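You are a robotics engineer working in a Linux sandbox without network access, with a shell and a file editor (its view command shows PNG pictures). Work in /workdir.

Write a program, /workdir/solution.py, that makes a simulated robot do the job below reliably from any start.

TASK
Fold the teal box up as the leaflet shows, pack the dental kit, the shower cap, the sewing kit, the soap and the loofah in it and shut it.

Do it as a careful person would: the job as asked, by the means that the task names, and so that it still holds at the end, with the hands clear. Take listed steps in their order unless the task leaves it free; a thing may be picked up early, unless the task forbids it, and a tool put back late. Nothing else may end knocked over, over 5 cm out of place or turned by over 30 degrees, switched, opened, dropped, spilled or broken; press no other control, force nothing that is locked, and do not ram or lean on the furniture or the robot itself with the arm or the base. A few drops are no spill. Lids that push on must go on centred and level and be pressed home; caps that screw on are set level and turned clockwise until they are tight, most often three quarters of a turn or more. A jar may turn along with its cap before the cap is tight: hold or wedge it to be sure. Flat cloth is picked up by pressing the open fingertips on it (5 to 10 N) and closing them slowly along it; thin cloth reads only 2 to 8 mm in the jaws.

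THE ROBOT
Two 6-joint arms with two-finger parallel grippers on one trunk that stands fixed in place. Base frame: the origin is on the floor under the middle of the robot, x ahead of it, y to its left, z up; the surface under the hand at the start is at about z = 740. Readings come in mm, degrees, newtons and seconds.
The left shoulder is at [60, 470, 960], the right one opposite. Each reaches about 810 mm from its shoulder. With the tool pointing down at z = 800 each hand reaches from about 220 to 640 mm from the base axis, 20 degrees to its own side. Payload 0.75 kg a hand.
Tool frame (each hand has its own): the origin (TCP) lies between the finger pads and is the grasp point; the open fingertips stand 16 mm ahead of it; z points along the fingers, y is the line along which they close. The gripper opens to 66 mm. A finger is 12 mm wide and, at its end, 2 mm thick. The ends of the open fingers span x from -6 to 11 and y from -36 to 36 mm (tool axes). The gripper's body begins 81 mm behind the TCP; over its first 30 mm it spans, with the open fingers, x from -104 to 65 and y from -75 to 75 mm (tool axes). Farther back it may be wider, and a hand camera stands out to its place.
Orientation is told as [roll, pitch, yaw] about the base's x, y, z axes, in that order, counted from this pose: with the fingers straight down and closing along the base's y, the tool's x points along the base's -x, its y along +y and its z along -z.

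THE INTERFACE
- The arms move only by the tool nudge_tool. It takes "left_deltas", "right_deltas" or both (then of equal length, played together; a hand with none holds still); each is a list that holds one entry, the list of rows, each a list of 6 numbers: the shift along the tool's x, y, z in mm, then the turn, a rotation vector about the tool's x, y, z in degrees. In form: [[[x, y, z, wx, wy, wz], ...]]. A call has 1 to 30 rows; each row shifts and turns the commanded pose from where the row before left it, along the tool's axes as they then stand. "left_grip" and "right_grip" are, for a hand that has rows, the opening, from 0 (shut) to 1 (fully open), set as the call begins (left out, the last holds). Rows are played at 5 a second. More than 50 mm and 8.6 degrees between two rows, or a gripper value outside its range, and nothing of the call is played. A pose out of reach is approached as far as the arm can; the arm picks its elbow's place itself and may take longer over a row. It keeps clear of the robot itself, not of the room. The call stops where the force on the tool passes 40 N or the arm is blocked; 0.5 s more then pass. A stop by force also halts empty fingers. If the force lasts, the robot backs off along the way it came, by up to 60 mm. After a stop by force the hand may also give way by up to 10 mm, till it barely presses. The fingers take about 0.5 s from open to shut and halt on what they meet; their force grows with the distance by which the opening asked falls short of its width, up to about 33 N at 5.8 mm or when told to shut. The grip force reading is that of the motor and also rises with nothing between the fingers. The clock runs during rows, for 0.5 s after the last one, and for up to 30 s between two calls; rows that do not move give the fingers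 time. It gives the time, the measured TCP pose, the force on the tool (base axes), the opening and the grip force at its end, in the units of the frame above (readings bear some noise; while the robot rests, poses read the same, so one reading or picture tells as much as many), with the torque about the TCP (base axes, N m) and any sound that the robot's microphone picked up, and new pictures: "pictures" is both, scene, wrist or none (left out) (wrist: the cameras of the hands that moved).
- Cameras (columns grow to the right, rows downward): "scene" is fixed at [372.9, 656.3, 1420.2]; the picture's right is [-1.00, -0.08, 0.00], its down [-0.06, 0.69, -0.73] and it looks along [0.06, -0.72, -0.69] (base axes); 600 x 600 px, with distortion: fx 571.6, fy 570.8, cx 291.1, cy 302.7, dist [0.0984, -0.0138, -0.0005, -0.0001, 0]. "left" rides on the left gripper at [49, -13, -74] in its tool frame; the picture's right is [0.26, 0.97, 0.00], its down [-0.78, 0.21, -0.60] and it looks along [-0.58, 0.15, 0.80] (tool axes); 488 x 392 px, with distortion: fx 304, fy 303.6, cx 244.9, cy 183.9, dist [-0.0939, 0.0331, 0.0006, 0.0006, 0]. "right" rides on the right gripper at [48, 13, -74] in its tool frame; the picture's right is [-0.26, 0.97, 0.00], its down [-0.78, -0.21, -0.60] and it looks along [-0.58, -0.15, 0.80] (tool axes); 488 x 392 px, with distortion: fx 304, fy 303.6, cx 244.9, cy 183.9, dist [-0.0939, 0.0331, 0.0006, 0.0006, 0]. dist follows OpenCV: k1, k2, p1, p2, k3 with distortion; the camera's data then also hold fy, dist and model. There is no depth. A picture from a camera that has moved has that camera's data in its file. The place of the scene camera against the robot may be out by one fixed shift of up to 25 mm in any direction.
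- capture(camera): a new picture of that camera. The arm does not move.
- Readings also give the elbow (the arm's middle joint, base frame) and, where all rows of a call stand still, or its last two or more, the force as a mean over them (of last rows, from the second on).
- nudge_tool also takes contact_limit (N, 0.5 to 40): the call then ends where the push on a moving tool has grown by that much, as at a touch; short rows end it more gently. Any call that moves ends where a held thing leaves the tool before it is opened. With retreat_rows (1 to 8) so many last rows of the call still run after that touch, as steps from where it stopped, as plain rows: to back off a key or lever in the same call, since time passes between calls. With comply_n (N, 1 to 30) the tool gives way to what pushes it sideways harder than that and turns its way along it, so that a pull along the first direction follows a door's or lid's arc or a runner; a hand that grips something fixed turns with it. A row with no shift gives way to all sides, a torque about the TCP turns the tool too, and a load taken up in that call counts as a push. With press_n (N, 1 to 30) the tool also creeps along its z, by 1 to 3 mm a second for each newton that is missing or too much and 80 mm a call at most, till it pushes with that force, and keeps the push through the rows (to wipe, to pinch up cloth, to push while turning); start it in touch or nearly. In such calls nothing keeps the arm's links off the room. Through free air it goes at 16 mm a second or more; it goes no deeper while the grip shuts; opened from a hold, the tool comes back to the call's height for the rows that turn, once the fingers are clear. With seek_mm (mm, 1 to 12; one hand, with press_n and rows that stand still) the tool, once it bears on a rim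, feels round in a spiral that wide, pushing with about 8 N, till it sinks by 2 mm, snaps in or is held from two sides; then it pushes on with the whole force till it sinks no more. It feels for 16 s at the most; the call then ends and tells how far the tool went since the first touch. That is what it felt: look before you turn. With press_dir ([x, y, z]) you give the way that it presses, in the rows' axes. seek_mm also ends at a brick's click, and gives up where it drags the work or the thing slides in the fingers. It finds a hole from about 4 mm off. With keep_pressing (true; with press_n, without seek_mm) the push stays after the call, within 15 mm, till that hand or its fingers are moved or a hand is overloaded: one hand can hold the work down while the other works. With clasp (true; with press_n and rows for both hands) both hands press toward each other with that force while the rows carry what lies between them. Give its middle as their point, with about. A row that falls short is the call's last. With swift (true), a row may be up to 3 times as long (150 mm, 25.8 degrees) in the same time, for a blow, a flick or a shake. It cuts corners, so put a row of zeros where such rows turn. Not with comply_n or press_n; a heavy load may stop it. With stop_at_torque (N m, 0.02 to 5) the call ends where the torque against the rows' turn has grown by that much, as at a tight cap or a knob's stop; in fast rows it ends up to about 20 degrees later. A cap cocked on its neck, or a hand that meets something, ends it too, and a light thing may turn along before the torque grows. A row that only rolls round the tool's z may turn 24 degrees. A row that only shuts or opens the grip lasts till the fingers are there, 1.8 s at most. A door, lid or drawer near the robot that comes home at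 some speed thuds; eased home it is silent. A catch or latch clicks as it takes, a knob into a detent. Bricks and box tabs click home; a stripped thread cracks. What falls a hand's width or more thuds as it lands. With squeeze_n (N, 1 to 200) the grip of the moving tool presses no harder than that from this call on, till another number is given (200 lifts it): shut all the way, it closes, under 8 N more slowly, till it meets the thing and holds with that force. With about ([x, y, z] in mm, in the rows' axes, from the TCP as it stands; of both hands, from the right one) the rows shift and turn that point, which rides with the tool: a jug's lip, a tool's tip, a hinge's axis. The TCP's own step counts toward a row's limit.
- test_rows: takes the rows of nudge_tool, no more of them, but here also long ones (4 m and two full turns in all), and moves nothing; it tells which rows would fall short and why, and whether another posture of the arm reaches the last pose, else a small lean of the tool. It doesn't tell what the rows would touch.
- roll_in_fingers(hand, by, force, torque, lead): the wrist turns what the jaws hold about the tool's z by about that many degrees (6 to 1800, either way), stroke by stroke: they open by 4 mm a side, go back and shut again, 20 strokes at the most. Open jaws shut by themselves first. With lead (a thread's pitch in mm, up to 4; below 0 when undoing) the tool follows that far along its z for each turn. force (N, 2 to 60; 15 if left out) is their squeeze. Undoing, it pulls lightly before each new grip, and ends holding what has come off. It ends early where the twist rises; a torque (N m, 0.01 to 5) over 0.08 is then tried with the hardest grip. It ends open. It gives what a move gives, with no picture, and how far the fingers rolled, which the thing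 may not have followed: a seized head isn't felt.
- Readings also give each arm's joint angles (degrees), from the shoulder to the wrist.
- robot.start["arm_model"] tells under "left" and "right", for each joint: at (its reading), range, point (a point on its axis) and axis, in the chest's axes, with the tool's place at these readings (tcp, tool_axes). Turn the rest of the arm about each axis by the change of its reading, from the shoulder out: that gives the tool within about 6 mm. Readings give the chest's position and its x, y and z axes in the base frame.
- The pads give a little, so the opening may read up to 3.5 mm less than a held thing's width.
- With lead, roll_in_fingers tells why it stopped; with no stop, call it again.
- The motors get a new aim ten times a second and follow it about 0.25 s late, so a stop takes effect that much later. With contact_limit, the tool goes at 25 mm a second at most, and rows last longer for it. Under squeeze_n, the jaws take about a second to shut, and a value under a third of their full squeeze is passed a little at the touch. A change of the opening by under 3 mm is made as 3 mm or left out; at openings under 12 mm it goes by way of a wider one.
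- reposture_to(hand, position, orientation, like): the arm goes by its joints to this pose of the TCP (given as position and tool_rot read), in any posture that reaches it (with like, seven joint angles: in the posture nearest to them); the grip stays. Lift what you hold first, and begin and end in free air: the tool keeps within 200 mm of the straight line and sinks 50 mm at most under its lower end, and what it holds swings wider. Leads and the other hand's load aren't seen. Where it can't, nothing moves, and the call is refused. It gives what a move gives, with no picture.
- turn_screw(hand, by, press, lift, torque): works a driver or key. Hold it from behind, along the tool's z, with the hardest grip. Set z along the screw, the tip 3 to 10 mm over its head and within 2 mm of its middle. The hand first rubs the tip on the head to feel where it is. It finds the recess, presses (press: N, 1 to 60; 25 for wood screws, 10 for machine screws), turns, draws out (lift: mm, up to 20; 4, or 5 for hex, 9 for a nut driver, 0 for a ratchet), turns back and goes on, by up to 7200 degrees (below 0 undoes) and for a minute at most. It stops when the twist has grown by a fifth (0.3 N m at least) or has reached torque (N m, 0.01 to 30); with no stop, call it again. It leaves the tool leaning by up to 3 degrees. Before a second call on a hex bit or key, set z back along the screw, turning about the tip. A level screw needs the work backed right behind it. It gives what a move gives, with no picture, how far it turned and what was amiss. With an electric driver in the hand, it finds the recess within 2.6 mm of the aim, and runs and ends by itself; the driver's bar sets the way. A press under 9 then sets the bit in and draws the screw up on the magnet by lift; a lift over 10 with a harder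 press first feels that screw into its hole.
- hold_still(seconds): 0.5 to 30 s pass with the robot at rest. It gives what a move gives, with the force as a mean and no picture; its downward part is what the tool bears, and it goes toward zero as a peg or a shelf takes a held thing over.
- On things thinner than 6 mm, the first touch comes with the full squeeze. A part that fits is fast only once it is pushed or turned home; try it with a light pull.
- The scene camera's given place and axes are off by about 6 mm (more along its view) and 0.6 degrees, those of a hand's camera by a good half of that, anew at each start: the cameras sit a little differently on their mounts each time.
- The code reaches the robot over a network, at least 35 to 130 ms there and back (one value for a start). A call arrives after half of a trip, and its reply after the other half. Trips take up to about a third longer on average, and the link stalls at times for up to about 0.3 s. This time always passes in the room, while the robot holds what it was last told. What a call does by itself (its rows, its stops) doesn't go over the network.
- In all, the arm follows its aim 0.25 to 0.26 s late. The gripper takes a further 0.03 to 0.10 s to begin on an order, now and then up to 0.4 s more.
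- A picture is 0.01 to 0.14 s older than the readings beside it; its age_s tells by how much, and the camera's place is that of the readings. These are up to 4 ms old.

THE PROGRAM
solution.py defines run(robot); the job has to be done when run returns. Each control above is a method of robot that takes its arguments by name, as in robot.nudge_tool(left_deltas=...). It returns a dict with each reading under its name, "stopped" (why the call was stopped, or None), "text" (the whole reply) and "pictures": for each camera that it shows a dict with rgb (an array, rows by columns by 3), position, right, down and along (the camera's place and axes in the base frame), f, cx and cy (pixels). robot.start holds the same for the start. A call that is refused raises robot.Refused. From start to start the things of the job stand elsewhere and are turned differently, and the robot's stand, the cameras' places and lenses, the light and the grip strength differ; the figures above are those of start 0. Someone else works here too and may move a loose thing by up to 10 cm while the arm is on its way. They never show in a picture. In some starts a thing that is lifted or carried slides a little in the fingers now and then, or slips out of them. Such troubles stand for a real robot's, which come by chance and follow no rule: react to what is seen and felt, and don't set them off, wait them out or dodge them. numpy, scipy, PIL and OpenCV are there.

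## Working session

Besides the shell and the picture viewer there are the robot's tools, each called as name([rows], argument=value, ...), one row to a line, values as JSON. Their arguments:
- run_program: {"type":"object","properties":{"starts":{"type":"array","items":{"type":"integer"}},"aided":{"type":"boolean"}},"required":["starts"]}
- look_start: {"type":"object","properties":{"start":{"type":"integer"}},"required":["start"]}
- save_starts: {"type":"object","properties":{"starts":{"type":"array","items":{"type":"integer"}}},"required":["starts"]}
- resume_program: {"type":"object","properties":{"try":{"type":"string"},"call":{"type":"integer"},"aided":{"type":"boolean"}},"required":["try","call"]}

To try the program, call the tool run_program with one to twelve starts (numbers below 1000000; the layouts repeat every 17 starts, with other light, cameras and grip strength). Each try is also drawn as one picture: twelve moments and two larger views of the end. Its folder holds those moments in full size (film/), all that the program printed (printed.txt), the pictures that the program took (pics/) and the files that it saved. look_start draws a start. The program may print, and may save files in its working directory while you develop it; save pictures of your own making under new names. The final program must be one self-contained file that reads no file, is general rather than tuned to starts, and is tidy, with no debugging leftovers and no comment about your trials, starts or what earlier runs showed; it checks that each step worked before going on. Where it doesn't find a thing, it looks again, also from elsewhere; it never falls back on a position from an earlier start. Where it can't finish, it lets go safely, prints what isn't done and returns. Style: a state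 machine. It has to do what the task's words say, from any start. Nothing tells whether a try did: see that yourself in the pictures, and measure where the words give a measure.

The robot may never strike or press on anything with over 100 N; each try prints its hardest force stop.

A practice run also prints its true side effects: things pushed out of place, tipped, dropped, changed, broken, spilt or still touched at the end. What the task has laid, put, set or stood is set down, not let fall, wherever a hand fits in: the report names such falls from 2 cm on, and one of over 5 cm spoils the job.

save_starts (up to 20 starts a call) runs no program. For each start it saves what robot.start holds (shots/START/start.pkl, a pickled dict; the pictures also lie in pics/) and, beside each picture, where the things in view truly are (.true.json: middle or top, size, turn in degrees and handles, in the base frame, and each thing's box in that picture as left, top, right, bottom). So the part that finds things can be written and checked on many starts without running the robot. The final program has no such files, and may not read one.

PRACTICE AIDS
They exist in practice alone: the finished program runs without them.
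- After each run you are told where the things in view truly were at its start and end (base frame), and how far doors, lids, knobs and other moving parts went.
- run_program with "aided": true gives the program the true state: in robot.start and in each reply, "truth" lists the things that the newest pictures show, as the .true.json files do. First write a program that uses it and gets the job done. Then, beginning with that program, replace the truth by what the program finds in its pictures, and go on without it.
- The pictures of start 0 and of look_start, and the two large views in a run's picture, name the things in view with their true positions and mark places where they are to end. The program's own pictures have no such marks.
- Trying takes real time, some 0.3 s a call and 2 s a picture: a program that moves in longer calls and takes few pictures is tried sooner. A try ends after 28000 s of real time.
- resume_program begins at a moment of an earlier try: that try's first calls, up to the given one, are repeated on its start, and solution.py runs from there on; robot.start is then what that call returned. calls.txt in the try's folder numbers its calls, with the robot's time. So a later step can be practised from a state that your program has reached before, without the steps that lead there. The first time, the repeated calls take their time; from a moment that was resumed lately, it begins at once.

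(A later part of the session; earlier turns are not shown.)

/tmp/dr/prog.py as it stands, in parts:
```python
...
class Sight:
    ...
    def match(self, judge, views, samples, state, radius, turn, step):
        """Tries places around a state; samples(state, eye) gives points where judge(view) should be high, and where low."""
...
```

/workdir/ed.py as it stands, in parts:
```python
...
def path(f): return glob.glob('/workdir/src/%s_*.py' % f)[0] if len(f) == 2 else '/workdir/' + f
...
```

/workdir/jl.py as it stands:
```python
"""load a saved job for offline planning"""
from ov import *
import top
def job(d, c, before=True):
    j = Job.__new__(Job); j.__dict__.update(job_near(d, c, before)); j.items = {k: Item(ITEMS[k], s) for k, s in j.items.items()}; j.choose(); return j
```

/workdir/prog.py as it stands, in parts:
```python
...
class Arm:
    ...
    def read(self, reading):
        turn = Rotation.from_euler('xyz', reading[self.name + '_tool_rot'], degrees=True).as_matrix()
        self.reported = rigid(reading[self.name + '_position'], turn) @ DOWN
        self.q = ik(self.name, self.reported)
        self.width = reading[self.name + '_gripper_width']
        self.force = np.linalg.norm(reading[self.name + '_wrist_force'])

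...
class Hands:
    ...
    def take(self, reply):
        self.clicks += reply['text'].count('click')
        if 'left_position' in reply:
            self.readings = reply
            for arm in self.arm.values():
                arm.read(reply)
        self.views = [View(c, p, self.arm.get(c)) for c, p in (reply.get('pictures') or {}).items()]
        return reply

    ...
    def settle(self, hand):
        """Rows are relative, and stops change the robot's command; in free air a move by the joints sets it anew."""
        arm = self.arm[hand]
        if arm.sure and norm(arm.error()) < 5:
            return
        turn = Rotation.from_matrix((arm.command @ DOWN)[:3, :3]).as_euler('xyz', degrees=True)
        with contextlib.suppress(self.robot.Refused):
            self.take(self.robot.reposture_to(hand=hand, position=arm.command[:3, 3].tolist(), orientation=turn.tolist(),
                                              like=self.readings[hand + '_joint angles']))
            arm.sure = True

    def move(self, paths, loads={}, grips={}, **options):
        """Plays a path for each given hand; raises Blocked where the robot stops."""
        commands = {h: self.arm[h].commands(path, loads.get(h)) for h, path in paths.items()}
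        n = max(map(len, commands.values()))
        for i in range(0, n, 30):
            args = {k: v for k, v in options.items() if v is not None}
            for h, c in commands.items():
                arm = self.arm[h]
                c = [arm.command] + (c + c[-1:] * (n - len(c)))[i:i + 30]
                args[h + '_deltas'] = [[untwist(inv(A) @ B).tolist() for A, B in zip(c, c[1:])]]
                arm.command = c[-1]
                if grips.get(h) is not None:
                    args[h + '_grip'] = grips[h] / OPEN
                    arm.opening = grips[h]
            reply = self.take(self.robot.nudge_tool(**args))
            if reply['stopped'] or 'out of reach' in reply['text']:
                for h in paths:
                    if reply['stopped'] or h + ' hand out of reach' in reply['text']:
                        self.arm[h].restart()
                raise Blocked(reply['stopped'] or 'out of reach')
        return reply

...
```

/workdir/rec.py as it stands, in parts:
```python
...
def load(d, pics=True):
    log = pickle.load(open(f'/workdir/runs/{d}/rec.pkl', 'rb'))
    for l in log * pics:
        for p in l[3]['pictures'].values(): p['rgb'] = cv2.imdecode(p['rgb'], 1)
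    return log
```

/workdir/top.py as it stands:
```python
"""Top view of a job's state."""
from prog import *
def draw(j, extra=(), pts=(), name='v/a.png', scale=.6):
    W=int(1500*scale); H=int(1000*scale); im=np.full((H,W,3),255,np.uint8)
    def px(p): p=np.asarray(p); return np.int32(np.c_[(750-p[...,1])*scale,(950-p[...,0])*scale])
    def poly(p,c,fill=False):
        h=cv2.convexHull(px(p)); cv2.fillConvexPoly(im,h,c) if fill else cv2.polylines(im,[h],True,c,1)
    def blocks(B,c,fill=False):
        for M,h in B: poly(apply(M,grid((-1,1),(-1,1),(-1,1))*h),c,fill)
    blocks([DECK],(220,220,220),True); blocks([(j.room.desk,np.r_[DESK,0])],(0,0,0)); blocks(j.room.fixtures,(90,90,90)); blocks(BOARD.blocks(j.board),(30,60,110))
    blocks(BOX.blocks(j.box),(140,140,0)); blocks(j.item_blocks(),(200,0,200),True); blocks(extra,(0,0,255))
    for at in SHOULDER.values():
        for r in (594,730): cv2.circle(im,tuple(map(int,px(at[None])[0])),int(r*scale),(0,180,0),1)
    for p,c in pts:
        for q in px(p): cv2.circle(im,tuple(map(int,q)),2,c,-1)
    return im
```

View /workdir/runs/080_start21/film.png

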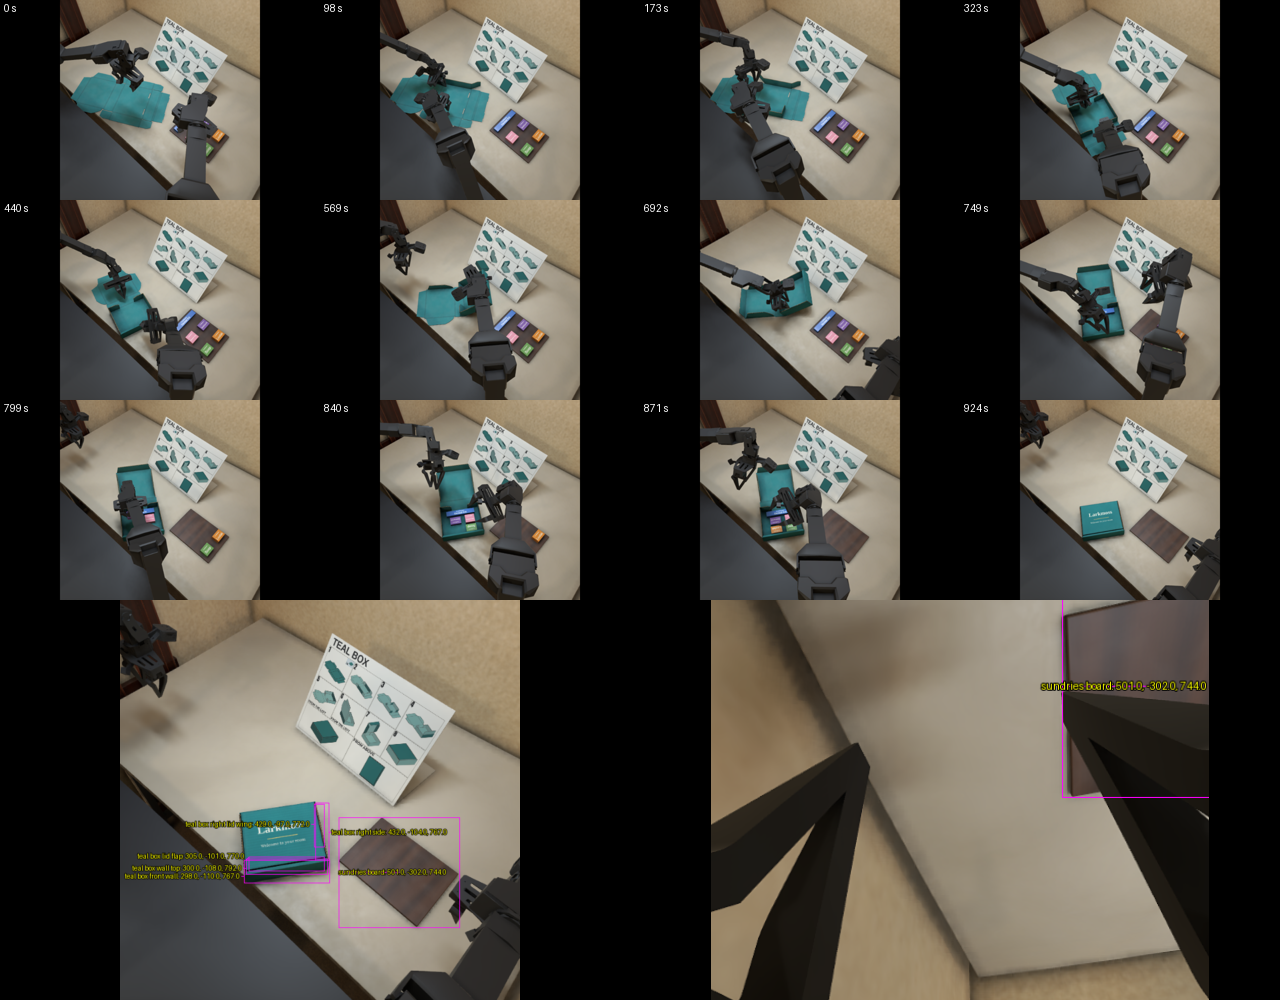

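```bash
cd /workdir && cat calls.sh; ./calls.sh 080_start25 708 786 | sed -E 's/ (R|L|rfe|rbe|lfe|lbe|to|in)=[0-9-]+//g' | grep -v see | cut -c1-190
```

```text
#!/bin/bash
# calls.sh run from to [drop-regex]: the moves between two call numbers
awk -v a=$2 -v b=$3 '/^      [0-9]/{n=$1} n>=a && n<=b' /workdir/runs/$1/out.txt | sed -E -e 's/  */ /g' -e "s/ (${4:-zzz})=[-0-9/]+//g" | cut -c1-220
 710 R[45 -80 67] e[0 0 -1] F[1 -5 4] g0 342,80,741/-53/0 fr=89 fl=61 rw=98 lw=98
 711 R[44 -81 59] e[-1 -1 0] F[2 -5 4] g0 342,80,741/-53/0 fr=89 fl=61 rw=98 lw=98
 712 R[45 -80 57] e[0 0 -2] F[1 -3 22] g0 342,80,741/-53/0 fr=90 fl=61 rw=98 lw=98
 714 L[157 2 171] e[-1 0 -2] F[6 -10 1] g66 R[-166 -60 57] e[0 0 -2] F[-3 -1 22] g0 342,80,741/-53/0 fr=90 fl=61 rw=98 lw=98
 715 L[158 2 93] e[-1 0 0] F[0 -2 2] g66 R[-166 -60 57] e[0 0 -2] F[-3 -2 21] g0 342,80,741/-53/0 fr=90 ba=33 fl=61 rw=98 lw=98
 716 L[-141 2 138] e[1 1 -1] F[1 -2 3] g66 R[-167 -60 57] e[0 0 -2] F[-3 -2 22] g0 342,80,742/-53/0 fr=90 li=52 fl=61 rw=98 lw=98
 717 L[-120 4 125] e[1 1 -2] F[-1 0 3] g66 R[-167 -59 57] e[0 1 -2] F[-2 -1 23] g0 342,80,741/-53/0 fr=90 ba=89 li=56 fl=68 rw=98 lw=98
 718 L[-118 3 114] e[4 1 -3] F[-1 -2 5] g58 R[-169 -57 55] e[-3 3 -3] F[0 0 22] g0 342,80,741/-53/0 fr=89 ba=84 li=67 fl=84 rw=98 lw=98
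 719 L[-106 0 108] e[13 -1 -2] F[0 6 1] g49 R[-184 -61 28] e[-16 -1 -29] F[2 0 3] g0 363,91,741/-55/0 fr=89 ba=85 li=69 fl=78 rw=98 lw=98
shut: the box has slipped from under the fingers
 720 L[-14 -19 109] e[1 0 1] F[-7 0 1] g63 364,92,741/-55/0 fr=89 ba=85 li=67 fl=70 rw=98 lw=98
 721 L[-14 -19 130] e[1 0 2] F[1 0 -5] g63 364,92,741/-55/0 fr=89 ba=86 li=59 fl=66 rw=98 lw=98
 722 R[43 -86 46] e[-2 -6 -12] F[0 -1 -4] g0 364,92,741/-55/0 fr=89 ba=86 li=59 fl=66 rw=98 lw=98
 723 R[73 -109 145] e[0 -1 0] F[0 -1 -5] g0 364,92,741/-55/0 fr=89 ba=86 li=59 fl=66 rw=98 lw=98
 724 L[-153 53 173] e[0 1 -4] F[0 1 2] g66 R[140 -89 217] e[0 -2 -1] F[1 -10 -1] g66 363,91,741/-55/0 fr=89 ba=43 li=33 fl=62 lw=98
== 727 t1128 real1806 fold shut left margin 15
 728 L[-16 81 253] e[-1 0 -2] F[1 0 3] g66 R[44 -81 87] e[-1 -2 -1] F[0 1 1] g0 363,91,741/-55/0 fr=89 li=33 fl=62 rw=98 lw=98
 732 R[44 -80 67] e[-1 -1 0] F[2 -5 4] g0 363,91,741/-55/0 fr=89 li=33 fl=62 lw=98
 733 R[45 -79 58] e[0 1 -1] F[1 -5 4] g0 363,91,741/-55/0 fr=89 li=33 fl=62 lw=98
 734 R[47 -77 57] e[2 2 -1] F[0 -1 22] g0 363,91,741/-55/0 fr=90 li=33 fl=62 lw=98
 736 L[-6 2 253] e[0 0 -2] F[1 -4 -2] g66 R[-163 -62 57] e[2 -2 -2] F[-1 -1 21] g0 363,91,741/-55/0 fr=90 li=33 fl=62 lw=98
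 737 L[-5 2 173] e[0 1 -1] F[0 -1 4] g66 R[-163 -63 57] e[2 -3 -2] F[0 -1 20] g0 363,91,741/-55/0 fr=90 li=32 fl=62 rw=98 lw=98
 738 L[-145 3 137] e[-3 1 -2] F[0 -2 3] g66 R[-163 -64 56] e[3 -4 -2] F[-2 0 22] g0 363,91,741/-55/0 fr=90 ba=42 lw=98
 739 L[-116 4 123] e[6 0 -3] F[-2 7 0] g66 R[-162 -65 56] e[3 -5 -2] F[0 -1 22] g0 363,91,741/-55/0 fr=90 li=32 lw=98
 740 L[-115 4 115] e[6 2 -2] F[1 1 3] g58 R[-162 -65 55] e[3 -5 -3] F[2 0 23] g0 361,90,742/-55/0 fr=89 ba=42 lw=98
 741 L[-108 5 106] e[11 3 -4] F[0 2 1] g49 R[-162 -65 55] e[3 -5 -3] F[2 1 22] g0 361,90,742/-55/0 fr=89 ba=42 li=32 lw=98
 742 L[-119 0 104] e[4 -1 3] F[1 7 1] g49 R[-162 -65 55] e[3 -5 -3] F[0 1 22] g0 361,90,742/-55/0 fr=89 ba=42 lw=98
 743 L[-126 3 90] e[0 2 0] F[2 7 1] g49 R[-162 -65 55] e[3 -5 -3] F[1 1 23] g0 361,90,742/-55/0 fr=89 ba=42 lw=98
 744 L[-132 1 69] e[-1 1 2] F[2 7 1] g49 R[-162 -65 55] e[3 -5 -3] F[2 0 23] g0 361,90,742/-55/0 fr=89 ba=42 lw=98
 745 L[-158 1 68] e[-17 1 1] F[-1 -8 -3] g66 R[-162 -65 55] e[3 -5 -3] F[-1 -1 23] g0 361,90,741/-55/0 fr=90 ba=42
 746 L[-165 4 68] e[-17 1 1] F[0 -8 -2] g66 R[-162 -65 55] e[3 -5 -3] F[-4 0 23] g0 361,90,741/-55/0 fr=90 ba=42
 747 L[-158 6 59] e[-10 4 -1] F[0 1 2] g66 R[-162 -65 55] e[3 -5 -3] F[-3 0 23] g0 361,90,741/-55/0 fr=90 ba=42 lw=98
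 748 L[-158 6 58] e[-10 4 -1] F[-1 0 2] g66 R[-162 -65 55] e[3 -5 -3] F[-2 -1 22] g0 361,90,741/-55/0 fr=90 ba=42 lw=98
 749 R[-162 -63 56] e[3 -3 -2] F[1 0 -1] g0 361,90,742/-55/0 fr=90 ba=42 lw=98
 750 R[-193 -89 143] e[1 -1 -1] F[0 -1 -4] g0 361,90,742/-55/0 fr=90 ba=42 lw=98
 751 L[-158 3 68] e[-9 1 2] F[0 1 -5] g66 361,90,742/-55/0 fr=90 ba=42 lw=98
 752 L[-157 4 150] e[-9 2 2] F[0 -1 -4] g66 361,90,742/-55/0 fr=90 li=32 lw=98
 753 L[-154 50 176] e[-1 1 -2] F[-5 -2 -1] g66 R[145 -84 217] e[0 0 -1] F[0 -11 -3] g66 361,90,742/-55/0 ba=42 li=32 fl=62 rw=98 lw=98
== 756 t1172 real1871 fold shut left margin 16
 757 L[-16 147 252] e[0 1 0] F[-12 -3 -3] g66 R[46 -80 87] e[1 0 -2] F[-1 1 2] g0 361,90,742/-55/0 fr=90 li=32 fl=62 rw=98 lw=98
 761 R[47 -79 67] e[2 0 -1] F[1 -5 4] g0 361,90,742/-55/0 fr=90 li=32 fl=62 rw=98 lw=98
 762 R[42 -80 59] e[-3 -1 0] F[2 -5 4] g0 361,90,742/-55/0 fr=90 li=32 fl=62 lw=98
 763 R[43 -80 55] e[-2 -1 -3] F[1 -1 21] g0 359,89,741/-55/0 fr=90 li=32 fl=62 lw=98
 765 L[60 2 249] e[1 0 -2] F[4 -13 4] g66 R[-166 -58 55] e[-1 2 -3] F[-1 -1 20] g0 359,89,741/-55/0 fr=90 li=32 fl=62 lw=98
 766 L[60 3 171] e[2 1 0] F[1 -1 3] g66 R[-166 -58 55] e[-1 2 -3] F[-1 0 20] g0 359,89,741/-55/0 fr=90 li=32 fl=62 rw=98 lw=98
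 767 L[-145 3 139] e[-2 1 0] F[1 -2 4] g66 R[-166 -58 55] e[-1 2 -3] F[-1 -1 22] g0 359,89,741/-55/0 fr=90 li=58 fl=62 rw=98 lw=98
 768 L[-122 4 126] e[1 2 -1] F[-2 9 1] g66 R[-166 -58 55] e[0 2 -3] F[-4 -2 22] g0 359,89,742/-55/0 fr=90 li=62 fl=66 rw=98 lw=98
 769 L[-120 1 116] e[3 -1 -1] F[-2 -3 4] g59 R[-166 -58 55] e[0 2 -3] F[-5 -2 25] g0 359,89,741/-55/0 fr=90 li=64 fl=92 rw=97 lw=98
 770 L[-118 1 109] e[3 -1 -1] F[-5 -2 5] g50 R[-166 -58 55] e[0 2 -3] F[-2 -1 23] g0 359,89,741/-55/0 fr=90 li=67 fl=118 rw=97 lw=97
 771 L[-119 3 102] e[5 1 1] F[-3 0 5] g50 R[-166 -58 55] e[0 2 -3] F[-2 0 23] g0 359,89,741/-55/0 fr=90 li=68 fl=119 rw=97 lw=97
 772 L[-125 3 90] e[4 1 0] F[-1 0 4] g50 R[-166 -58 55] e[-1 2 -3] F[-2 -2 24] g0 359,89,741/-55/0 fr=90 li=72 fl=118 rw=97 lw=97
 773 L[-131 3 68] e[2 1 1] F[-1 8 2] g50 R[-166 -58 55] e[-1 2 -3] F[-2 -2 23] g0 359,89,741/-55/0 fr=90 li=81 fl=118 rw=97 lw=97
 774 L[-141 2 70] e[1 0 2] F[1 -8 0] g66 R[-166 -58 55] e[0 2 -3] F[-4 -3 24] g0 359,89,741/-55/0 fr=90 li=80 fl=102 rw=97 lw=97
 775 L[-145 1 71] e[5 -1 4] F[3 -6 4] g66 R[-166 -58 55] e[0 2 -3] F[-6 -2 24] g0 359,89,741/-55/0 fr=90 li=84 fl=104 rw=97 lw=97
 776 L[-144 0 67] e[5 -1 7] F[5 8 22] g66 R[-166 -58 55] e[0 2 -3] F[-7 -4 26] g0 359,89,741/-55/0 fr=90 li=87 fl=112 rw=97 lw=97
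 777 L[-144 0 67] e[5 -1 7] F[5 6 21] g66 R[-166 -58 55] e[0 2 -3] F[-7 -4 27] g0 359,89,741/-55/0 fr=90 li=87 fl=112 rw=97 lw=97
 778 R[-166 -58 55] e[-1 2 -3] F[-5 -3 2] g0 359,89,741/-55/0 fr=89 li=87 fl=112 rw=97 lw=97
 779 R[-193 -87 143] e[0 1 -2] F[-1 0 -5] g0 350,81,742/-56/0 fr=90 li=92 fl=88 rw=97 lw=97
 780 L[-161 3 63] e[-11 1 -3] F[-1 0 -5] g66 350,81,742/-56/0 fr=90 li=93 fl=87 rw=97 lw=97
 781 L[-161 2 146] e[-11 0 -2] F[-1 -1 -3] g66 350,81,742/-56/0 fr=90 li=93 fl=87 rw=97 lw=97
 782 L[-140 -63 251] e[-1 0 0] F[8 -1 1] g66 R[149 -81 216] e[1 0 -2] F[0 -12 -2] g66 350,81,742/-56/0 fr=90 li=93 fl=87 rw=97 lw=97
== 785 t1216 real1948 finish
 786 L[-328 272 243] e[-2 0 -1] F[-3 -6 -3] g66 R[440 -382 174] e[-1 1 0] F[4 4 2] g66 350,81,742/-56/0 ba=88 lw=97
The box is folded, packed and shut.
== end 786 t1221 real1952 ['back', 'dental kit', 'flap', 'front', 'inner', 'inspection', 'left', 'left_back_ear', 'left_front_ear', 'left_wing', 'loofah', 'right', 'right_back_ear', 'right_f
```

```bash
cd /workdir && ./calls.sh 080_start28 596 619 | sed -E 's/ (R|L|rfe|rbe|lfe|lbe|to|in)=[0-9-]+//g' | grep -v see | cut -c1-190; ./calls.sh 080_start25 290 337 | sed -E 's/ (rbe|lbe)=[0-9-]+//g' | cut -c1-190
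```

```text
 596 R[47 -77 57] e[2 3 -1] F[-3 -4 25] g0 332,63,741/-20/0 fr=90 fl=62 rw=97 lw=98
 598 L[158 -1 171] e[0 2 -1] F[0 7 -1] g66 R[-164 -62 57] e[3 -2 -2] F[-3 1 24] g0 332,63,741/-20/0 fr=90 fl=62 rw=97 lw=98
 599 L[159 0 92] e[1 2 -1] F[0 -2 3] g66 R[-164 -62 57] e[3 -2 -2] F[-3 2 25] g0 332,63,741/-20/0 fr=90 ba=33 fl=62 rw=97 lw=98
 600 L[-140 -1 139] e[3 0 -1] F[7 6 1] g66 R[-164 -62 57] e[3 -2 -2] F[-4 2 25] g0 332,63,742/-20/0 fr=90 li=52 fl=62 rw=97 lw=98
 601 L[-120 2 126] e[2 2 -1] F[-7 -7 0] g66 R[-164 -62 57] e[3 -2 -2] F[2 0 24] g0 332,63,741/-20/0 fr=90 li=57 fl=72 rw=97 lw=98
 602 L[-121 1 114] e[1 1 -3] F[3 8 2] g58 R[-164 -62 57] e[3 -2 -2] F[3 -2 24] g0 332,63,741/-20/0 fr=90 li=68 fl=84 rw=97 lw=98
 603 L[-119 2 108] e[1 3 -2] F[0 5 3] g50 R[-164 -62 57] e[3 -2 -2] F[2 2 26] g0 332,63,741/-20/0 fr=90 li=70 fl=109 rw=97 lw=97
 604 L[-122 -2 101] e[2 -1 0] F[4 7 2] g50 R[-164 -62 57] e[3 -2 -2] F[2 1 26] g0 332,63,741/-20/0 fr=90 li=71 fl=110 rw=97 lw=97
 605 L[-126 -3 89] e[1 -1 -1] F[4 8 3] g50 R[-164 -62 57] e[3 -2 -2] F[1 0 26] g0 332,63,741/-20/0 fr=90 li=75 fl=109 rw=96 lw=97
 606 L[-131 -3 68] e[1 -1 1] F[6 9 4] g50 R[-164 -62 57] e[3 -2 -2] F[1 0 27] g0 332,63,741/-20/0 fr=90 li=83 fl=109 rw=96 lw=97
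 607 L[-138 -10 71] e[4 -7 4] F[-5 -8 1] g66 R[-164 -62 57] e[3 -2 -1] F[-4 2 26] g0 332,63,741/-20/0 fr=90 li=83 fl=100 rw=96 lw=97
 608 L[-142 -9 74] e[7 -8 7] F[1 -1 8] g66 R[-164 -62 57] e[3 -2 -2] F[-4 2 26] g0 332,63,741/-20/0 fr=89 li=85 fl=104 rw=96 lw=97
 STOP stopped in row 3 (left hand): the force on the tool passed its limit at 45 N (the readings are from after the stop); the commanded pose is now the measured one
 609 L[-142 -9 72] e[0 0 0] F[4 5 4] g66 R[-164 -62 57] e[0 0 0] F[-1 1 3] g0 332,63,741/-20/0 fr=89 li=87 fl=107 rw=96 lw=97
shut: stopped in row 3 (left hand): the force on the tool passed its limit at 45 N (the readings are from after the stop); the commanded pose is now the measured one
 610 L[-5 -57 73] e[1 -1 1] F[1 -2 -4] g66 332,63,742/-20/0 fr=89 li=87 fl=104 rw=96 lw=97
 611 L[-3 -58 122] e[2 -3 8] F[1 0 -5] g66 332,63,742/-20/0 fr=89 li=87 fl=104 rw=96 lw=97
 613 R[47 -78 59] e[0 0 2] F[1 1 -5] g0 333,65,742/-20/0 fr=89 li=86 fl=91 rw=96 lw=97
 614 R[76 -105 151] e[1 0 8] F[0 1 -4] g0 333,65,742/-20/0 fr=89 li=86 fl=91 rw=96 lw=97
 615 L[-157 -2 150] e[1 2 -2] F[1 0 3] g66 R[-24 -69 288] e[-3 -1 9] F[-5 -10 -2] g66 333,65,742/-20/0 fr=89 ba=87 li=86 fl=91 lw=97
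== 619 t997 real1663 fold shut left margin 24
 290 R[-3 53 5] e[-3 -2 -1] F[0 -1 19] g0 424,151,741/128/0 fr=29 to=65 in=3 R=86 rfe=89 L=90 lfe=90
 292 L[54 3 101] e[1 3 -3] F[9 -14 -1] g66 R[-139 -3 5] e[2 -3 -1] F[1 -1 20] g0 424,151,741/128/0 fr=29 to=65 in=3 R=86 rfe=89 L=90 lfe=90
 293 L[40 1 75] e[-2 0 0] F[7 -12 -2] g66 R[-139 -3 5] e[2 -3 -1] F[1 1 21] g0 424,151,741/128/0 fr=29 to=65 in=3 rfe=89 L=90 lfe=89
 294 L[22 1 26] e[1 0 2] F[2 -1 2] g66 R[-140 -3 5] e[2 -3 -1] F[0 -1 22] g0 424,151,741/128/0 fr=29 to=65 in=3 rfe=89 L=90 lfe=89
 295 L[-24 0 66] e[-2 -1 1] F[-3 9 0] g66 R[-140 -3 5] e[2 -3 -1] F[-3 0 21] g0 424,151,741/128/0 fr=90 to=64 in=3 rfe=93 L=90 lfe=90
 296 L[-21 1 64] e[-2 0 2] F[-1 6 3] g59 R[-140 -3 4] e[2 -3 -1] F[-3 1 21] g0 424,151,741/128/0 fr=90 to=64 in=3 rfe=94 L=90 lfe=91
 297 L[-19 1 60] e[-2 0 1] F[-4 10 2] g53 R[-140 -3 5] e[2 -3 -1] F[-3 0 21] g0 424,151,741/128/0 fr=90 to=64 in=2 rfe=93 L=90 lfe=91
 298 L[-16 1 58] e[-1 0 1] F[-5 11 2] g45 R[-140 -3 5] e[2 -3 -1] F[-2 0 21] g0 424,151,741/128/0 fr=90 to=64 in=2 rfe=93 L=90 lfe=91
 299 L[-14 1 55] e[-1 0 0] F[-4 11 3] g39 R[-140 -3 4] e[2 -3 -1] F[-4 1 21] g0 424,151,741/128/0 fr=90 to=64 in=2 rfe=92 L=90 lfe=91
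 300 L[-18 1 48] e[-1 1 -3] F[8 -11 -3] g39 R[-140 -3 5] e[2 -3 -1] F[5 5 20] g0 424,151,741/128/0 fr=90 to=81 in=4 rfe=94 L=90 lfe=91
 301 L[-19 1 37] e[0 1 -1] F[5 -8 3] g39 R[-140 -3 4] e[2 -3 -1] F[3 3 21] g0 424,151,741/128/0 fr=90 to=98 in=14 rfe=94 L=90 lfe=91
 STOP stopped in row 3 (left hand): the held thing left the tool; the commanded pose is now the measured one
 302 L[-16 2 25] e[0 0 0] F[2 -5 1] g33 R[-140 -3 5] e[0 0 0] F[-2 0 3] g0 424,151,741/128/0 fr=90 to=98 in=40 rfe=91 L=90 lfe=90
 303 L[-19 2 27] e[-3 1 -3] F[5 -10 -3] g32 R[-144 -3 5] e[-2 -3 -1] F[11 7 6] g0 422,149,741/128/0 fr=90 to=98 in=38 rfe=91 L=90 lfe=90
 STOP stopped in row 4 (left hand): the held thing left the tool; the commanded pose is now the measured one
 304 L[-18 0 21] e[0 0 0] F[2 -5 3] g32 R[-144 -4 5] e[0 0 0] F[-2 -1 3] g0 422,149,741/128/0 fr=90 to=98 in=45 rfe=90 L=90 lfe=90
 305 L[-17 -4 13] e[-2 -4 8] F[-1 6 7] g32 R[-142 -2 5] e[-1 -2 -1] F[-6 -3 15] g0 424,148,741/128/0 fr=90 to=99 in=51 R=91 rfe=90 lfe=90
 306 L[-14 -4 12] e[-3 -4 7] F[-3 7 2] g25 R[-142 -2 5] e[-1 -2 -1] F[-1 0 16] g0 424,148,741/128/0 fr=90 to=98 in=60 R=91 rfe=90 lfe=90
 307 L[-13 -4 12] e[-7 -4 7] F[-6 10 4] g23 R[-142 -2 5] e[-1 -2 -1] F[3 1 16] g0 424,148,741/128/0 fr=89 to=97 in=63 R=91 rfe=90 lfe=90
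 308 L[-13 -4 12] e[-9 -4 7] F[-6 6 2] g23 R[-142 -2 5] e[-1 -2 -1] F[-1 -2 16] g0 424,148,741/128/0 fr=89 to=96 in=63 R=91 rfe=90 lfe=90
 309 L[-12 -5 16] e[-7 -5 12] F[0 -5 3] g24 R[-142 -3 5] e[-1 -3 -1] F[-1 -2 15] g0 424,147,741/128/0 fr=90 to=90 in=70 R=89 rfe=90 lfe=90
 310 L[-9 -6 19] e[-5 -6 15] F[0 -4 3] g19 R[-142 -3 5] e[-1 -3 -1] F[-1 -1 16] g0 425,147,741/128/0 fr=90 to=78 in=89 R=89 rfe=91 lfe=91
 311 L[-7 -6 18] e[-2 -6 14] F[2 -9 2] g15 R[-142 -3 5] e[-1 -3 -1] F[-2 -2 17] g0 425,147,741/128/0 fr=90 to=70 in=103 R=88 rfe=91 lfe=91
 312 L[-6 -6 18] e[-2 -6 14] F[2 -10 0] g14 R[-142 -3 5] e[-1 -3 -1] F[-2 -3 16] g0 425,147,741/128/0 fr=90 to=69 in=106 R=88 rfe=91 lfe=91
inner: the card is not between the jaws
 313 L[-9 -81 24] e[-2 -1 6] F[-6 -2 -4] g28 424,147,741/128/0 fr=90 to=70 in=109 R=88 rfe=90 lfe=90
 314 L[-9 -81 122] e[-3 -1 8] F[-2 0 -4] g28 424,147,741/128/0 fr=90 to=70 in=109 R=88 rfe=90 L=90 lfe=90
 316 R[1 53 8] e[1 -2 2] F[-2 3 -2] g0 425,148,742/128/0 fr=90 to=70 in=108 R=88 rfe=90 L=90 lfe=90
 317 R[2 53 83] e[2 -2 12] F[0 0 -4] g0 425,148,742/128/0 fr=90 to=70 in=108 R=88 rfe=90 lfe=90
 318 L[102 -53 201] e[1 0 0] F[-7 -5 -1] g66 R[-156 -21 168] e[-3 -3 11] F[1 -5 -4] g66 425,148,742/128/0 fr=90 to=70 in=108 R=88 rfe=90 L=90 lfe=90
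 see 322 box [426.8 145.9 127.1 0. ] err [ 1.8 -2.1] -0.9 tilt 0 moved 3 fr=87/90 to=90/70 in=97/108 R=91/88 rfe=90/90/90 L=90/90 lfe=90/90/90
== 322 t518 real891 fold tabs left margin 28
 323 L[1 -82 85] e[1 -2 0] F[9 2 1] g0 R[-420 516 174] e[1 2 0] F[-3 -4 0] g0 425,148,742/128/0 fr=90 to=70 in=108 R=88 rfe=90 L=90 lfe=90
 327 L[-5 2 85] e[1 1 0] F[3 -8 -2] g0 425,148,742/128/0 fr=90 to=70 in=108 R=88 rfe=90 L=90 lfe=90
 328 L[-5 2 65] e[1 2 0] F[0 -1 2] g0 425,148,742/128/0 fr=90 to=70 in=108 R=88 rfe=90 L=90 lfe=90
 329 L[-8 1 55] e[-2 0 0] F[-2 5 4] g0 425,148,741/128/0 fr=90 to=70 in=108 R=88 rfe=90 L=90 lfe=90
 330 L[-8 1 55] e[-2 0 0] F[1 -2 19] g0 425,148,741/128/0 fr=90 to=70 in=108 R=88 rfe=90 L=90 lfe=90
 331 L[-7 1 55] e[-1 0 0] F[-1 3 30] g0 425,148,741/128/0 fr=90 to=70 in=108 R=88 rfe=90 L=90 lfe=90
 332 L[-8 0 63] e[-1 0 -2] F[2 -4 -3] g0 424,148,742/128/0 fr=90 to=70 in=108 R=88 rfe=90 L=90 lfe=90
 333 L[-8 0 108] e[-2 0 -2] F[1 0 -3] g0 424,148,742/128/0 fr=90 to=70 in=108 R=88 rfe=90 L=90 lfe=90
 334 L[55 -199 191] e[2 -2 -1] F[0 -1 -4] g66 R[19 84 156] e[3 3 1] F[-4 10 1] g66 424,148,742/128/0 fr=90 to=70 R=88 rfe=90 L=90 lfe=90
 see 337 box [428.9 148.8 127.3 0. ] err [4.9 0.8] -0.7 tilt 0 moved 4 fr=91/90 to=97/70 in=92/108 R=89/88 rfe=81/90/90 L=89/90 lfe=82/90/90
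== 337 t537 real918 fold inner left margin 28
```

```bash
cd /workdir && cat > t11.py <<'EOF'
from jl import *
import os
for d in sorted(os.path.basename(f) for p in ('077','079','080') for f in glob.glob('runs/'+p+'*')):
    L=rec.load(d,False)
    for h in HANDS:
        stops=[]; prev=None
        for c,name,a,r,t in L:
            if 'left_position' not in r: continue
            if name=='nudge_tool' and r['stopped'] and h+'_deltas' in a:
                arm=Arm(h,r); stops.append((c,r['stopped'][:60].split(':')[-1][:22],h+' hand' in r['stopped'],(arm.command-arm.reported)[:3,3].round(), np.round(r[h+'_wrist_force'])))
            if name=='reposture_to' and a['hand']==h and stops:
                if len(stops)<3: print(d,h,np.round(np.subtract(prev[h+'_position'],r[h+'_position'])),*[' '.join(map(str,s)) for s in stops],sep=' | ')
                stops=[]
            prev=r
EOF
python3 t11.py
```

```text
077_start16 | left | [ 1.  1. -2.] | 49  the force on the tool True [ 3. -2.  5.] [-2.  2.  5.]
077_start16 | right | [2. 1. 1.] | 49  the force on the tool False [ 3.  6. 17.] [0. 1. 4.]
077_start3 | left | [ 3. -2. -0.] | 45  the force on the tool True [ 3. -2.  7.] [-1.  1.  4.]
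077_start3 | right | [ 2. -0.  0.] | 45  the force on the tool False [ 3.  5. 14.] [-0. -3.  6.]
077_start5 | left | [ 3. -2.  0.] | 46  the force on the tool True [ 3. -2.  6.] [1. 1. 7.]
077_start5 | left | [-1. -1. -1.] | 295  the held thing left t True [ 3. -2.  7.] [0. 1. 3.]
077_start5 | right | [-1. -2. -1.] | 46  the force on the tool False [ 3.  5. 15.] [-0. -2.  5.]
077_start5 | right | [-0.  1. -1.] | 295  the held thing left t False [ 3.  5. 17.] [-4. -5.  4.]
079_start0 | left | [-0.  0.  0.] | 260  the force on the tool False [ 3. -3.  6.] [-2.  2.  1.]
079_start0 | right | [ 1. -0.  0.] | 260  the force on the tool True [ 3.  5. 17.] [2. 3. 0.]
079_start10 | left | [ 0.  0. -0.] | 45  the force on the tool True [ 3. -1.  6.] [2. 0. 4.]
079_start10 | left | [-2. -2. -0.] | 70  the force on the tool True [ 3. -1.  5.] [4. 0. 3.]
079_start10 | right | [ 1. -0. -2.] | 45  the force on the tool False [ 2.  6. 19.] [ 2.  6. -2.]
079_start10 | right | [ 1.  0. -1.] | 70  the force on the tool False [ 2.  6. 19.] [-0. -3.  3.]
079_start13 | left | [-0. -0. -0.] | 278  the held thing left t False [ 3. -3.  6.] [-0.  0.  4.]
079_start13 | right | [1. 2. 1.] | 278  the held thing left t True [ 3.  5. 15.] [-1. -2.  3.]
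079_start3 | left | [ 1. -2.  0.] | 44  the force on the tool True [ 3. -2.  7.] [2. 1. 6.]
079_start3 | left | [ 1.  1. -2.] | 298  the held thing left t False [ 2. -3.  6.] [-1.  1.  4.] | 299  the held thing left t False [ 2. -3.  6.] [ 1. -1.  2.]
079_start3 | right | [2. 0. 1.] | 44  the force on the tool False [ 3.  5. 14.] [1. 1. 3.]
079_start3 | right | [0. 1. 3.] | 298  the held thing left t True [ 2.  5. 14.] [-1. -0.  3.] | 299  the held thing left t True [ 2.  5. 14.] [1. 2. 1.]
079_start6 | left | [ 3. -0.  1.] | 48  the force on the tool True [ 3. -2.  7.] [ 1. -0.  6.]
079_start6 | left | [ 1. -0.  6.] | 280  the held thing left t False [ 3. -3.  7.] [0. 3. 5.]
079_start6 | left | [-2. -2.  4.] | 337  the force on the tool True [ 3. -3.  7.] [ 1. -0. -0.]
079_start6 | right | [1. 1. 2.] | 48  the force on the tool False [ 3.  6. 17.] [-1. -5.  4.]
079_start6 | right | [ 1.  0. -0.] | 280  the held thing left t True [ 3.  5. 14.] [0. 1. 2.]
079_start6 | right | [1. 0. 0.] | 337  the force on the tool False [ 3.  5. 14.] [1. 2. 1.]
079_start9 | left | [-0. -1.  0.] | 47  the force on the tool True [ 3. -1.  6.] [4. 0. 5.]
079_start9 | left | [-2. -0. -4.] | 73  the force on the tool True [ 3. -1.  6.] [3. 1. 4.]
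079_start9 | left | [-0.  0. -1.] | 93  the force on the tool True [ 4. -4. 13.] [ 3. -3.  0.]
079_start9 | right | [ 1.  1. -1.] | 47  the force on the tool False [ 2.  6. 19.] [-0. -2.  3.]
079_start9 | right | [ 0.  0. -4.] | 73  the force on the tool False [ 3.  6. 19.] [-5. -9.  2.]
080_start19 | left | [-1. -0. -2.] | 44  the force on the tool True [ 3. -2.  5.] [1. 1. 5.]
080_start19 | left | [-0. -0.  3.] | 285  the held thing left t False [ 3. -3.  7.] [-1. -0.  4.]
080_start19 | right | [-0.  2.  2.] | 44  the force on the tool False [ 2.  6. 16.] [ 1. -1.  4.]
080_start19 | right | [ 2. -1. -1.] | 285  the held thing left t True [ 3.  5. 14.] [-0. -1.  3.]
080_start21 | left | [-0.  1.  7.] | 257  the force on the tool True [ 4. -3. 11.] [-2.  2.  1.]
080_start21 | right | [1. 0. 0.] | 257  the force on the tool False [ 3.  4. 11.] [3. 4. 1.]
080_start24 | left | [ 0.  0. -0.] | 265  the force on the tool False [ 4. -3.  7.] [-0. -1.  4.]
080_start24 | right | [1. 1. 1.] | 265  the force on the tool True [ 3.  5. 18.] [-3. -5.  2.]
080_start25 | left | [ 2. -2. -0.] | 46  the force on the tool True [ 3. -2.  6.] [-1.  1.  6.]
080_start25 | left | [ 0.  1. -1.] | 302  the held thing left t True [ 4. -3. 12.] [ 5. -3.  1.] | 304  the held thing left t True [ 4. -3. 12.] [ 5. -3.  3.]
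080_start25 | left | [ 0. -2.  1.] | 359  the held thing left t True [ 5. -3. 11.] [ 1. -0.  3.]
080_start25 | right | [1. 1. 1.] | 46  the force on the tool False [ 3.  6. 16.] [-0.  0.  4.]
080_start25 | right | [-0. -1. -1.] | 302  the held thing left t False [ 2.  6. 18.] [-1. -1.  3.] | 304  the held thing left t False [ 2.  6. 18.] [-0. -2.  3.]
080_start25 | right | [-2.  0. -1.] | 359  the held thing left t False [ 2.  6. 18.] [-2. -2.  4.]
080_start28 | left | [-1.  0. -0.] | 265  the held thing left t True [ 3. -4.  9.] [ 0. -0.  3.]
080_start28 | left | [ 2. -2.  0.] | 609  the force on the tool True [ 2. -4. 11.] [-3.  5.  4.]
080_start28 | right | [0. 0. 0.] | 265  the held thing left t False [ 3.  4. 12.] [ 1. -1.  5.]
080_start28 | right | [-1. -1.  8.] | 609  the force on the tool False [ 3.  2. 11.] [-2. -0.  3.]
080_start29 | left | [ 0.  0. -1.] | 63  the force on the tool True [ 3. -1.  5.] [-3.  1.  4.]
080_start29 | left | [ 0. -0. -0.] | 304  the held thing left t True [ 3. -4.  9.] [-2.  1.  3.]
080_start29 | right | [ 2.  0. -3.] | 63  the force on the tool False [ 2.  6. 19.] [ -4. -10.   1.]
080_start29 | right | [ 0. -0.  1.] | 304  the held thing left t False [ 3.  4. 13.] [-2. -3.  4.]
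080_start31 | left | [ 0. -0.  1.] | 49  the force on the tool True [ 3. -2.  6.] [ 3. -0.  4.]
080_start31 | left | [ 1.  0. -0.] | 114  the force on the tool False [ 3. -2.  5.] [-1.  1.  3.]
080_start31 | left | [0. 0. 4.] | 140  the force on the tool False [ 4. -2.  6.] [-1.  2.  6.]
080_start31 | right | [0. 2. 2.] | 49  the force on the tool False [ 2.  6. 18.] [-2. -4.  4.]
080_start31 | right | [1. 1. 0.] | 114  the force on the tool True [ 2.  5. 19.] [0. 1. 5.]
080_start31 | right | [1. 3. 0.] | 140  the force on the tool True [ 3.  5. 19.] [ 0. -1.  4.]
080_start32 | left | [-1. -0. -0.] | 104  the force on the tool True [ 3. -4. 12.] [-3.  4.  6.]
080_start32 | left | [0. 0. 5.] | 278  the held thing left t False [ 4. -3. 10.] [-1.  1.  4.]
080_start32 | right | [2. 4. 3.] | 104  the force on the tool False [ 4.  4. 13.] [-2. -1.  5.]
080_start32 | right | [1. 0. 4.] | 278  the held thing left t True [ 3.  4. 14.] [-1. -2.  2.]
```

```bash
cd /workdir && cat > t11.py <<'EOF'
from jl import *
import os
R=[]
for d in sorted(os.path.basename(f) for p in ('077','079','080') for f in glob.glob('runs/'+p+'*')):
    L=rec.load(d,False); E={}
    for l in open(f'runs/{d}/out.txt'):
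        m=re.match(r'      (\d+) ',l)
        if m:
            for h,e in re.findall(r'([LR])\[[^\]]*\] e\[([^\]]*)\]',l): E[int(m[1]),h]=np.array(e.split(),int)
    for h in HANDS:
        stops=[]
        for c,name,a,r,t in L:
            if 'left_position' not in r: continue
            if name=='nudge_tool' and r['stopped'] and h+'_deltas' in a:
                arm=Arm(h,r); stops.append((c,'force' in r['stopped'],h+' hand' in r['stopped'],(arm.command-arm.reported)[2,3].round(), np.round(r[h+'_wrist_force'][2])))
            if name=='reposture_to' and a['hand']==h and stops:
                es=[int(E[k,h[0].upper()][2]) for k in range(stops[-1][0]+1,c) if (k,h[0].upper()) in E]
                R.append((stops[-1][1:3],'%s:%d sag%d F%d %s'%(d[1:3]+d[9:],stops[-1][0],stops[-1][3],stops[-1][4],es[-2:])))
                stops=[]
for k in sorted({r[0] for r in R}): print('force,own',k,' | '.join(r[1] for r in R if r[0]==k))
EOF
python3 t11.py
```

```text
force,own (False, False) 775:295 sag17 F4 [12, 12] | 7913:278 sag6 F4 [3, 3] | 793:299 sag6 F2 [3, 3] | 796:280 sag7 F5 [5, 6] | 8019:285 sag7 F4 [5, 8] | 8025:304 sag18 F3 [12, 11] | 8025:359 sag18 F4 [11, 9] | 8028:265 sag12 F5 [8, 6] | 8029:304 sag13 F4 [8, 8] | 8032:278 sag10 F4 [5, 9]
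force,own (False, True) 775:295 sag7 F3 [5, 6] | 7913:278 sag15 F3 [10, 7] | 793:299 sag14 F1 [8, 10] | 796:280 sag14 F2 [10, 8] | 8019:285 sag14 F3 [9, 9] | 8025:304 sag12 F3 [6, 8] | 8025:359 sag11 F3 [9, 7] | 8028:265 sag9 F3 [6, 6] | 8029:304 sag9 F3 [6, 6] | 8032:278 sag14 F2 [8, 11]
force,own (True, False) 7716:49 sag17 F4 [10, 8] | 773:45 sag14 F6 [9, 7] | 775:46 sag15 F5 [10, 15] | 790:260 sag6 F1 [5, 8] | 7910:45 sag19 F-2 [11, 11] | 7910:70 sag19 F3 [10, 11] | 793:44 sag14 F3 [9, 6] | 796:48 sag17 F4 [10, 10] | 796:337 sag14 F1 [8, 8] | 799:47 sag19 F3 [8, 14] | 799:73 sag19 F2 [10, 6] | 8019:44 sag16 F4 [10, 9] | 8021:257 sag11 F1 [9, 9] | 8024:265 sag7 F4 [4, 5] | 8025:46 sag16 F4 [9, 8] | 8028:609 sag11 F3 [8, 9] | 8029:63 sag19 F1 [14, 4] | 8031:114 sag5 F3 [3, 4] | 8031:140 sag6 F6 [4, 5] | 8031:49 sag18 F4 [13, 10] | 8032:104 sag13 F5 [8, 5]
force,own (True, True) 7716:49 sag5 F5 [3, 3] | 773:45 sag7 F4 [3, 2] | 775:46 sag6 F7 [3, 1] | 790:260 sag17 F0 [11, 9] | 7910:45 sag6 F4 [5, 4] | 7910:70 sag5 F3 [5, 5] | 793:44 sag7 F6 [3, 3] | 796:48 sag7 F6 [2, 3] | 796:337 sag7 F0 [6, 6] | 799:47 sag6 F5 [4, 5] | 799:73 sag6 F4 [4, 4] | 799:93 sag13 F0 [1, 9] | 8019:44 sag5 F5 [4, 5] | 8021:257 sag11 F1 [8, 5] | 8024:265 sag18 F2 [11, 10] | 8025:46 sag6 F6 [5, 3] | 8028:609 sag11 F4 [1, 8] | 8029:63 sag5 F4 [4, 3] | 8031:49 sag6 F4 [3, 5] | 8031:114 sag19 F5 [11, 5] | 8031:140 sag19 F4 [8, 7] | 8032:104 sag12 F6 [7, 6]
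```

```bash
cd /workdir && ./calls.sh 080_start31 110 151 'rfe|rbe|R' | awk 'NR<14||NR>24' | cut -c1-170; ./calls.sh 080_start25 440 463 '[rl][fb]e|R|L|fr|to|in' | cut -c1-170
```

```text
 110 R[2 5 53] e[1 7 -7] F[11 -1 -1] g66 L[-161 -6 4] e[0 2 -1] F[-9 -4 28] g0 403,185,741/91/0 L=50
 111 R[-18 -1 57] e[2 5 0] F[14 -3 2] g66 L[-161 -6 4] e[0 2 -1] F[-6 -2 25] g0 403,184,741/91/0 L=75
 112 R[-46 -2 56] e[0 4 0] F[15 -4 3] g66 L[-161 -7 4] e[0 2 -1] F[-6 -2 21] g0 403,184,741/91/0 L=115
 113 R[-59 -2 46] e[3 3 1] F[18 -6 12] g66 L[-161 -6 3] e[0 2 -1] F[-6 -3 26] g0 403,184,741/91/0 L=141 lfe=-11 lbe=-11
 STOP stopped in row 3 (right hand): the force on the tool passed its limit at 40 N (the readings are from after the stop); the commanded pose is now the measured one
 114 R[-63 -1 42] e[0 0 0] F[-1 0 5] g66 L[-162 -6 4] e[0 0 0] F[-1 -1 3] g0 403,186,741/91/0 L=149 lfe=-40 lbe=-40
 115 R[-69 0 43] e[-1 5 11] F[12 -3 19] g65 L[-163 -12 4] e[-1 -4 -1] F[2 -1 5] g0 405,193,741/91/0 L=149 lfe=-33 lbe=-33
 116 R[-23 -4 69] e[-1 1 11] F[-13 6 -4] g66 L[-163 -13 4] e[-1 -5 -1] F[0 1 8] g0 405,193,741/91/0 L=83 lfe=-17 lbe=-17
 117 R[-23 -4 128] e[-2 2 11] F[-1 1 -4] g66 L[-163 -13 4] e[-1 -5 -1] F[0 1 9] g0 405,193,741/91/0 L=83 lfe=-17 lbe=-17
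 118 L[60 63 6] e[0 3 1] F[1 2 -4] g0 405,193,741/91/0 L=83 lfe=-17 lbe=-17
 119 L[56 58 73] e[-4 -2 3] F[-1 1 -5] g0 405,193,741/91/0 L=83 lfe=-17 lbe=-17
 120 L[-89 15 229] e[1 -1 4] F[1 2 -3] g66 R[-119 218 164] e[0 1 5] F[10 -1 -2] g66 405,193,741/91/0 L=83 lfe=-17 lbe=-17
 see 125 box [408.7 195. 91.1 0. ] err [3.7 2. ] 0.1 tilt 0 moved 12 L=82/83 lfe=-19/-17 lbe=-17/-17
 STOP stopped in row 3 (right hand): the force on the tool passed its limit at 40 N (the readings are from after the stop); the commanded pose is now the measured one
 140 R[-69 -12 37] e[0 0 0] F[1 0 4] g66 L[-161 -5 4] e[0 0 0] F[-2 -1 6] g0 407,196,741/91/0 L=159 lfe=-76 lbe=-75
 141 R[-73 -10 37] e[-2 -3 7] F[15 -7 18] g66 L[-163 -8 4] e[-2 0 -1] F[2 4 8] g0 408,200,741/92/0 L=161 lfe=-77 lbe=-77
 142 R[-27 -6 64] e[-3 2 9] F[-14 7 -3] g66 L[-163 -8 4] e[-1 -1 -1] F[1 1 8] g0 408,200,741/92/0 L=92 lfe=-39 lbe=-39
 143 R[-27 -5 123] e[-3 2 8] F[-2 1 -3] g66 L[-163 -8 4] e[-1 -1 -1] F[1 2 9] g0 408,200,741/92/0 L=92 lfe=-39 lbe=-39
 144 L[60 61 8] e[0 1 3] F[0 -1 -4] g0 408,200,742/92/0 L=92 lfe=-39 lbe=-39
 145 L[60 59 74] e[0 -1 4] F[0 1 -5] g0 408,200,742/92/0 L=92 lfe=-39 lbe=-39
 146 L[-66 72 228] e[-1 1 5] F[4 7 -2] g66 R[-114 219 166] e[1 2 7] F[14 -3 -1] g66 408,200,742/92/0 L=92 lfe=-39 lbe=-39
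 see 151 box [411.9 202. 91.7 0. ] err [3.9 2. ] -0.3 tilt 0 moved 8 L=92/92 lfe=-39/-39 lbe=-38/-39
== 151 t262 real427 fold right_front_ear left margin 28
 440 L[24 9 50] e[-1 -2 0] F[1 -1 0] g66 R[-37 -58 11] e[0 4 4] F[-2 -4 29] g0 326,259,790/168/34 ba=34
 441 L[20 12 17] e[0 0 1] F[1 -1 3] g66 R[-37 -58 11] e[0 4 4] F[-1 -3 28] g0 326,259,790/168/34 ba=34
 442 L[20 12 5] e[0 0 1] F[2 -1 2] g66 R[-37 -58 11] e[0 4 4] F[-1 -4 28] g0 326,259,790/168/34 ba=34
 443 L[19 12 3] e[0 1 -1] F[1 0 12] g66 R[-37 -58 10] e[0 4 3] F[-2 -3 27] g0 326,259,790/168/34 ba=34
 444 L[16 13 3] e[3 1 1] F[12 -9 -2] g66 R[-37 -58 11] e[0 4 4] F[-1 -2 30] g0 326,259,790/168/34 ba=34
 445 L[8 14 3] e[-1 2 1] F[20 -8 2] g66 R[-25 -61 10] e[12 1 4] F[-1 -1 24] g0 319,259,789/169/34 ba=34
 446 L[7 15 4] e[-2 3 0] F[19 -6 0] g66 R[-24 -61 10] e[12 1 4] F[-1 -2 25] g0 316,259,789/170/33 ba=33 lw=3
 447 L[7 16 4] e[-3 3 0] F[17 -5 1] g66 R[-24 -61 10] e[12 1 4] F[-1 -2 25] g0 314,259,789/170/33 ba=33 lw=5
 448 L[5 4 4] e[-5 3 -1] F[14 -3 -1] g66 R[-24 -61 10] e[12 1 4] F[-1 -2 24] g0 313,259,789/171/33 ba=33 lw=5
 449 L[-12 8 33] e[-6 5 -8] F[16 -5 -5] g66 R[-25 -61 10] e[12 1 3] F[-2 -3 26] g0 290,256,788/175/33 ba=33 lw=40
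 450 L[-19 14 35] e[6 8 0] F[15 -4 -2] g66 R[-28 -60 10] e[8 2 4] F[-1 -2 27] g0 290,256,788/175/33 ba=33 lw=50
 451 L[-43 13 34] e[1 5 -2] F[0 4 4] g66 R[-30 -60 10] e[7 2 4] F[-3 -1 27] g0 290,256,788/175/33 ba=33 lw=87
 452 L[-55 12 29] e[1 4 -1] F[-1 3 7] g66 R[-31 -59 10] e[6 3 4] F[0 -1 24] g0 289,256,788/175/33 ba=33 lw=121
 453 L[-51 13 23] e[10 5 3] F[0 2 14] g66 R[-36 -58 11] e[1 4 4] F[-2 -3 28] g0 289,256,788/175/33 ba=33 lw=128
 454 L[-51 13 23] e[10 5 3] F[0 3 14] g66 R[-36 -58 11] e[1 4 4] F[-1 -1 25] g0 289,256,788/175/33 ba=33 lw=128
 455 L[-26 9 34] e[-1 2 -1] F[-7 5 2] g66 R[-36 -58 11] e[1 4 4] F[0 1 23] g0 289,256,788/175/33 ba=33 lw=71
 456 L[-26 8 93] e[-1 1 -2] F[-1 1 -5] g66 R[-36 -58 11] e[1 4 4] F[0 1 23] g0 289,256,788/175/33 ba=33 lw=71
 457 R[-59 270 11] e[1 -5 4] F[0 1 3] g0 289,256,788/175/33 ba=33 lw=71
 458 R[-56 275 70] e[4 0 -2] F[-2 -7 -6] g0 289,256,788/175/32 ba=33 lw=71
 459 L[-68 275 217] e[2 0 -1] F[-2 0 -3] g66 289,256,788/175/32 ba=33 lw=71
 460 R[-121 463 201] e[0 4 0] F[5 4 -1] g66 289,256,788/175/32 ba=33 lw=71
 see 463 box [292.3 268.9 175. 33.2] err [ 3.3 12.9] -0.0 tilt 32 moved 47 ba=33/33 lw=71/71
== 463 t730 real1224 fold left_wing right margin 28
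```

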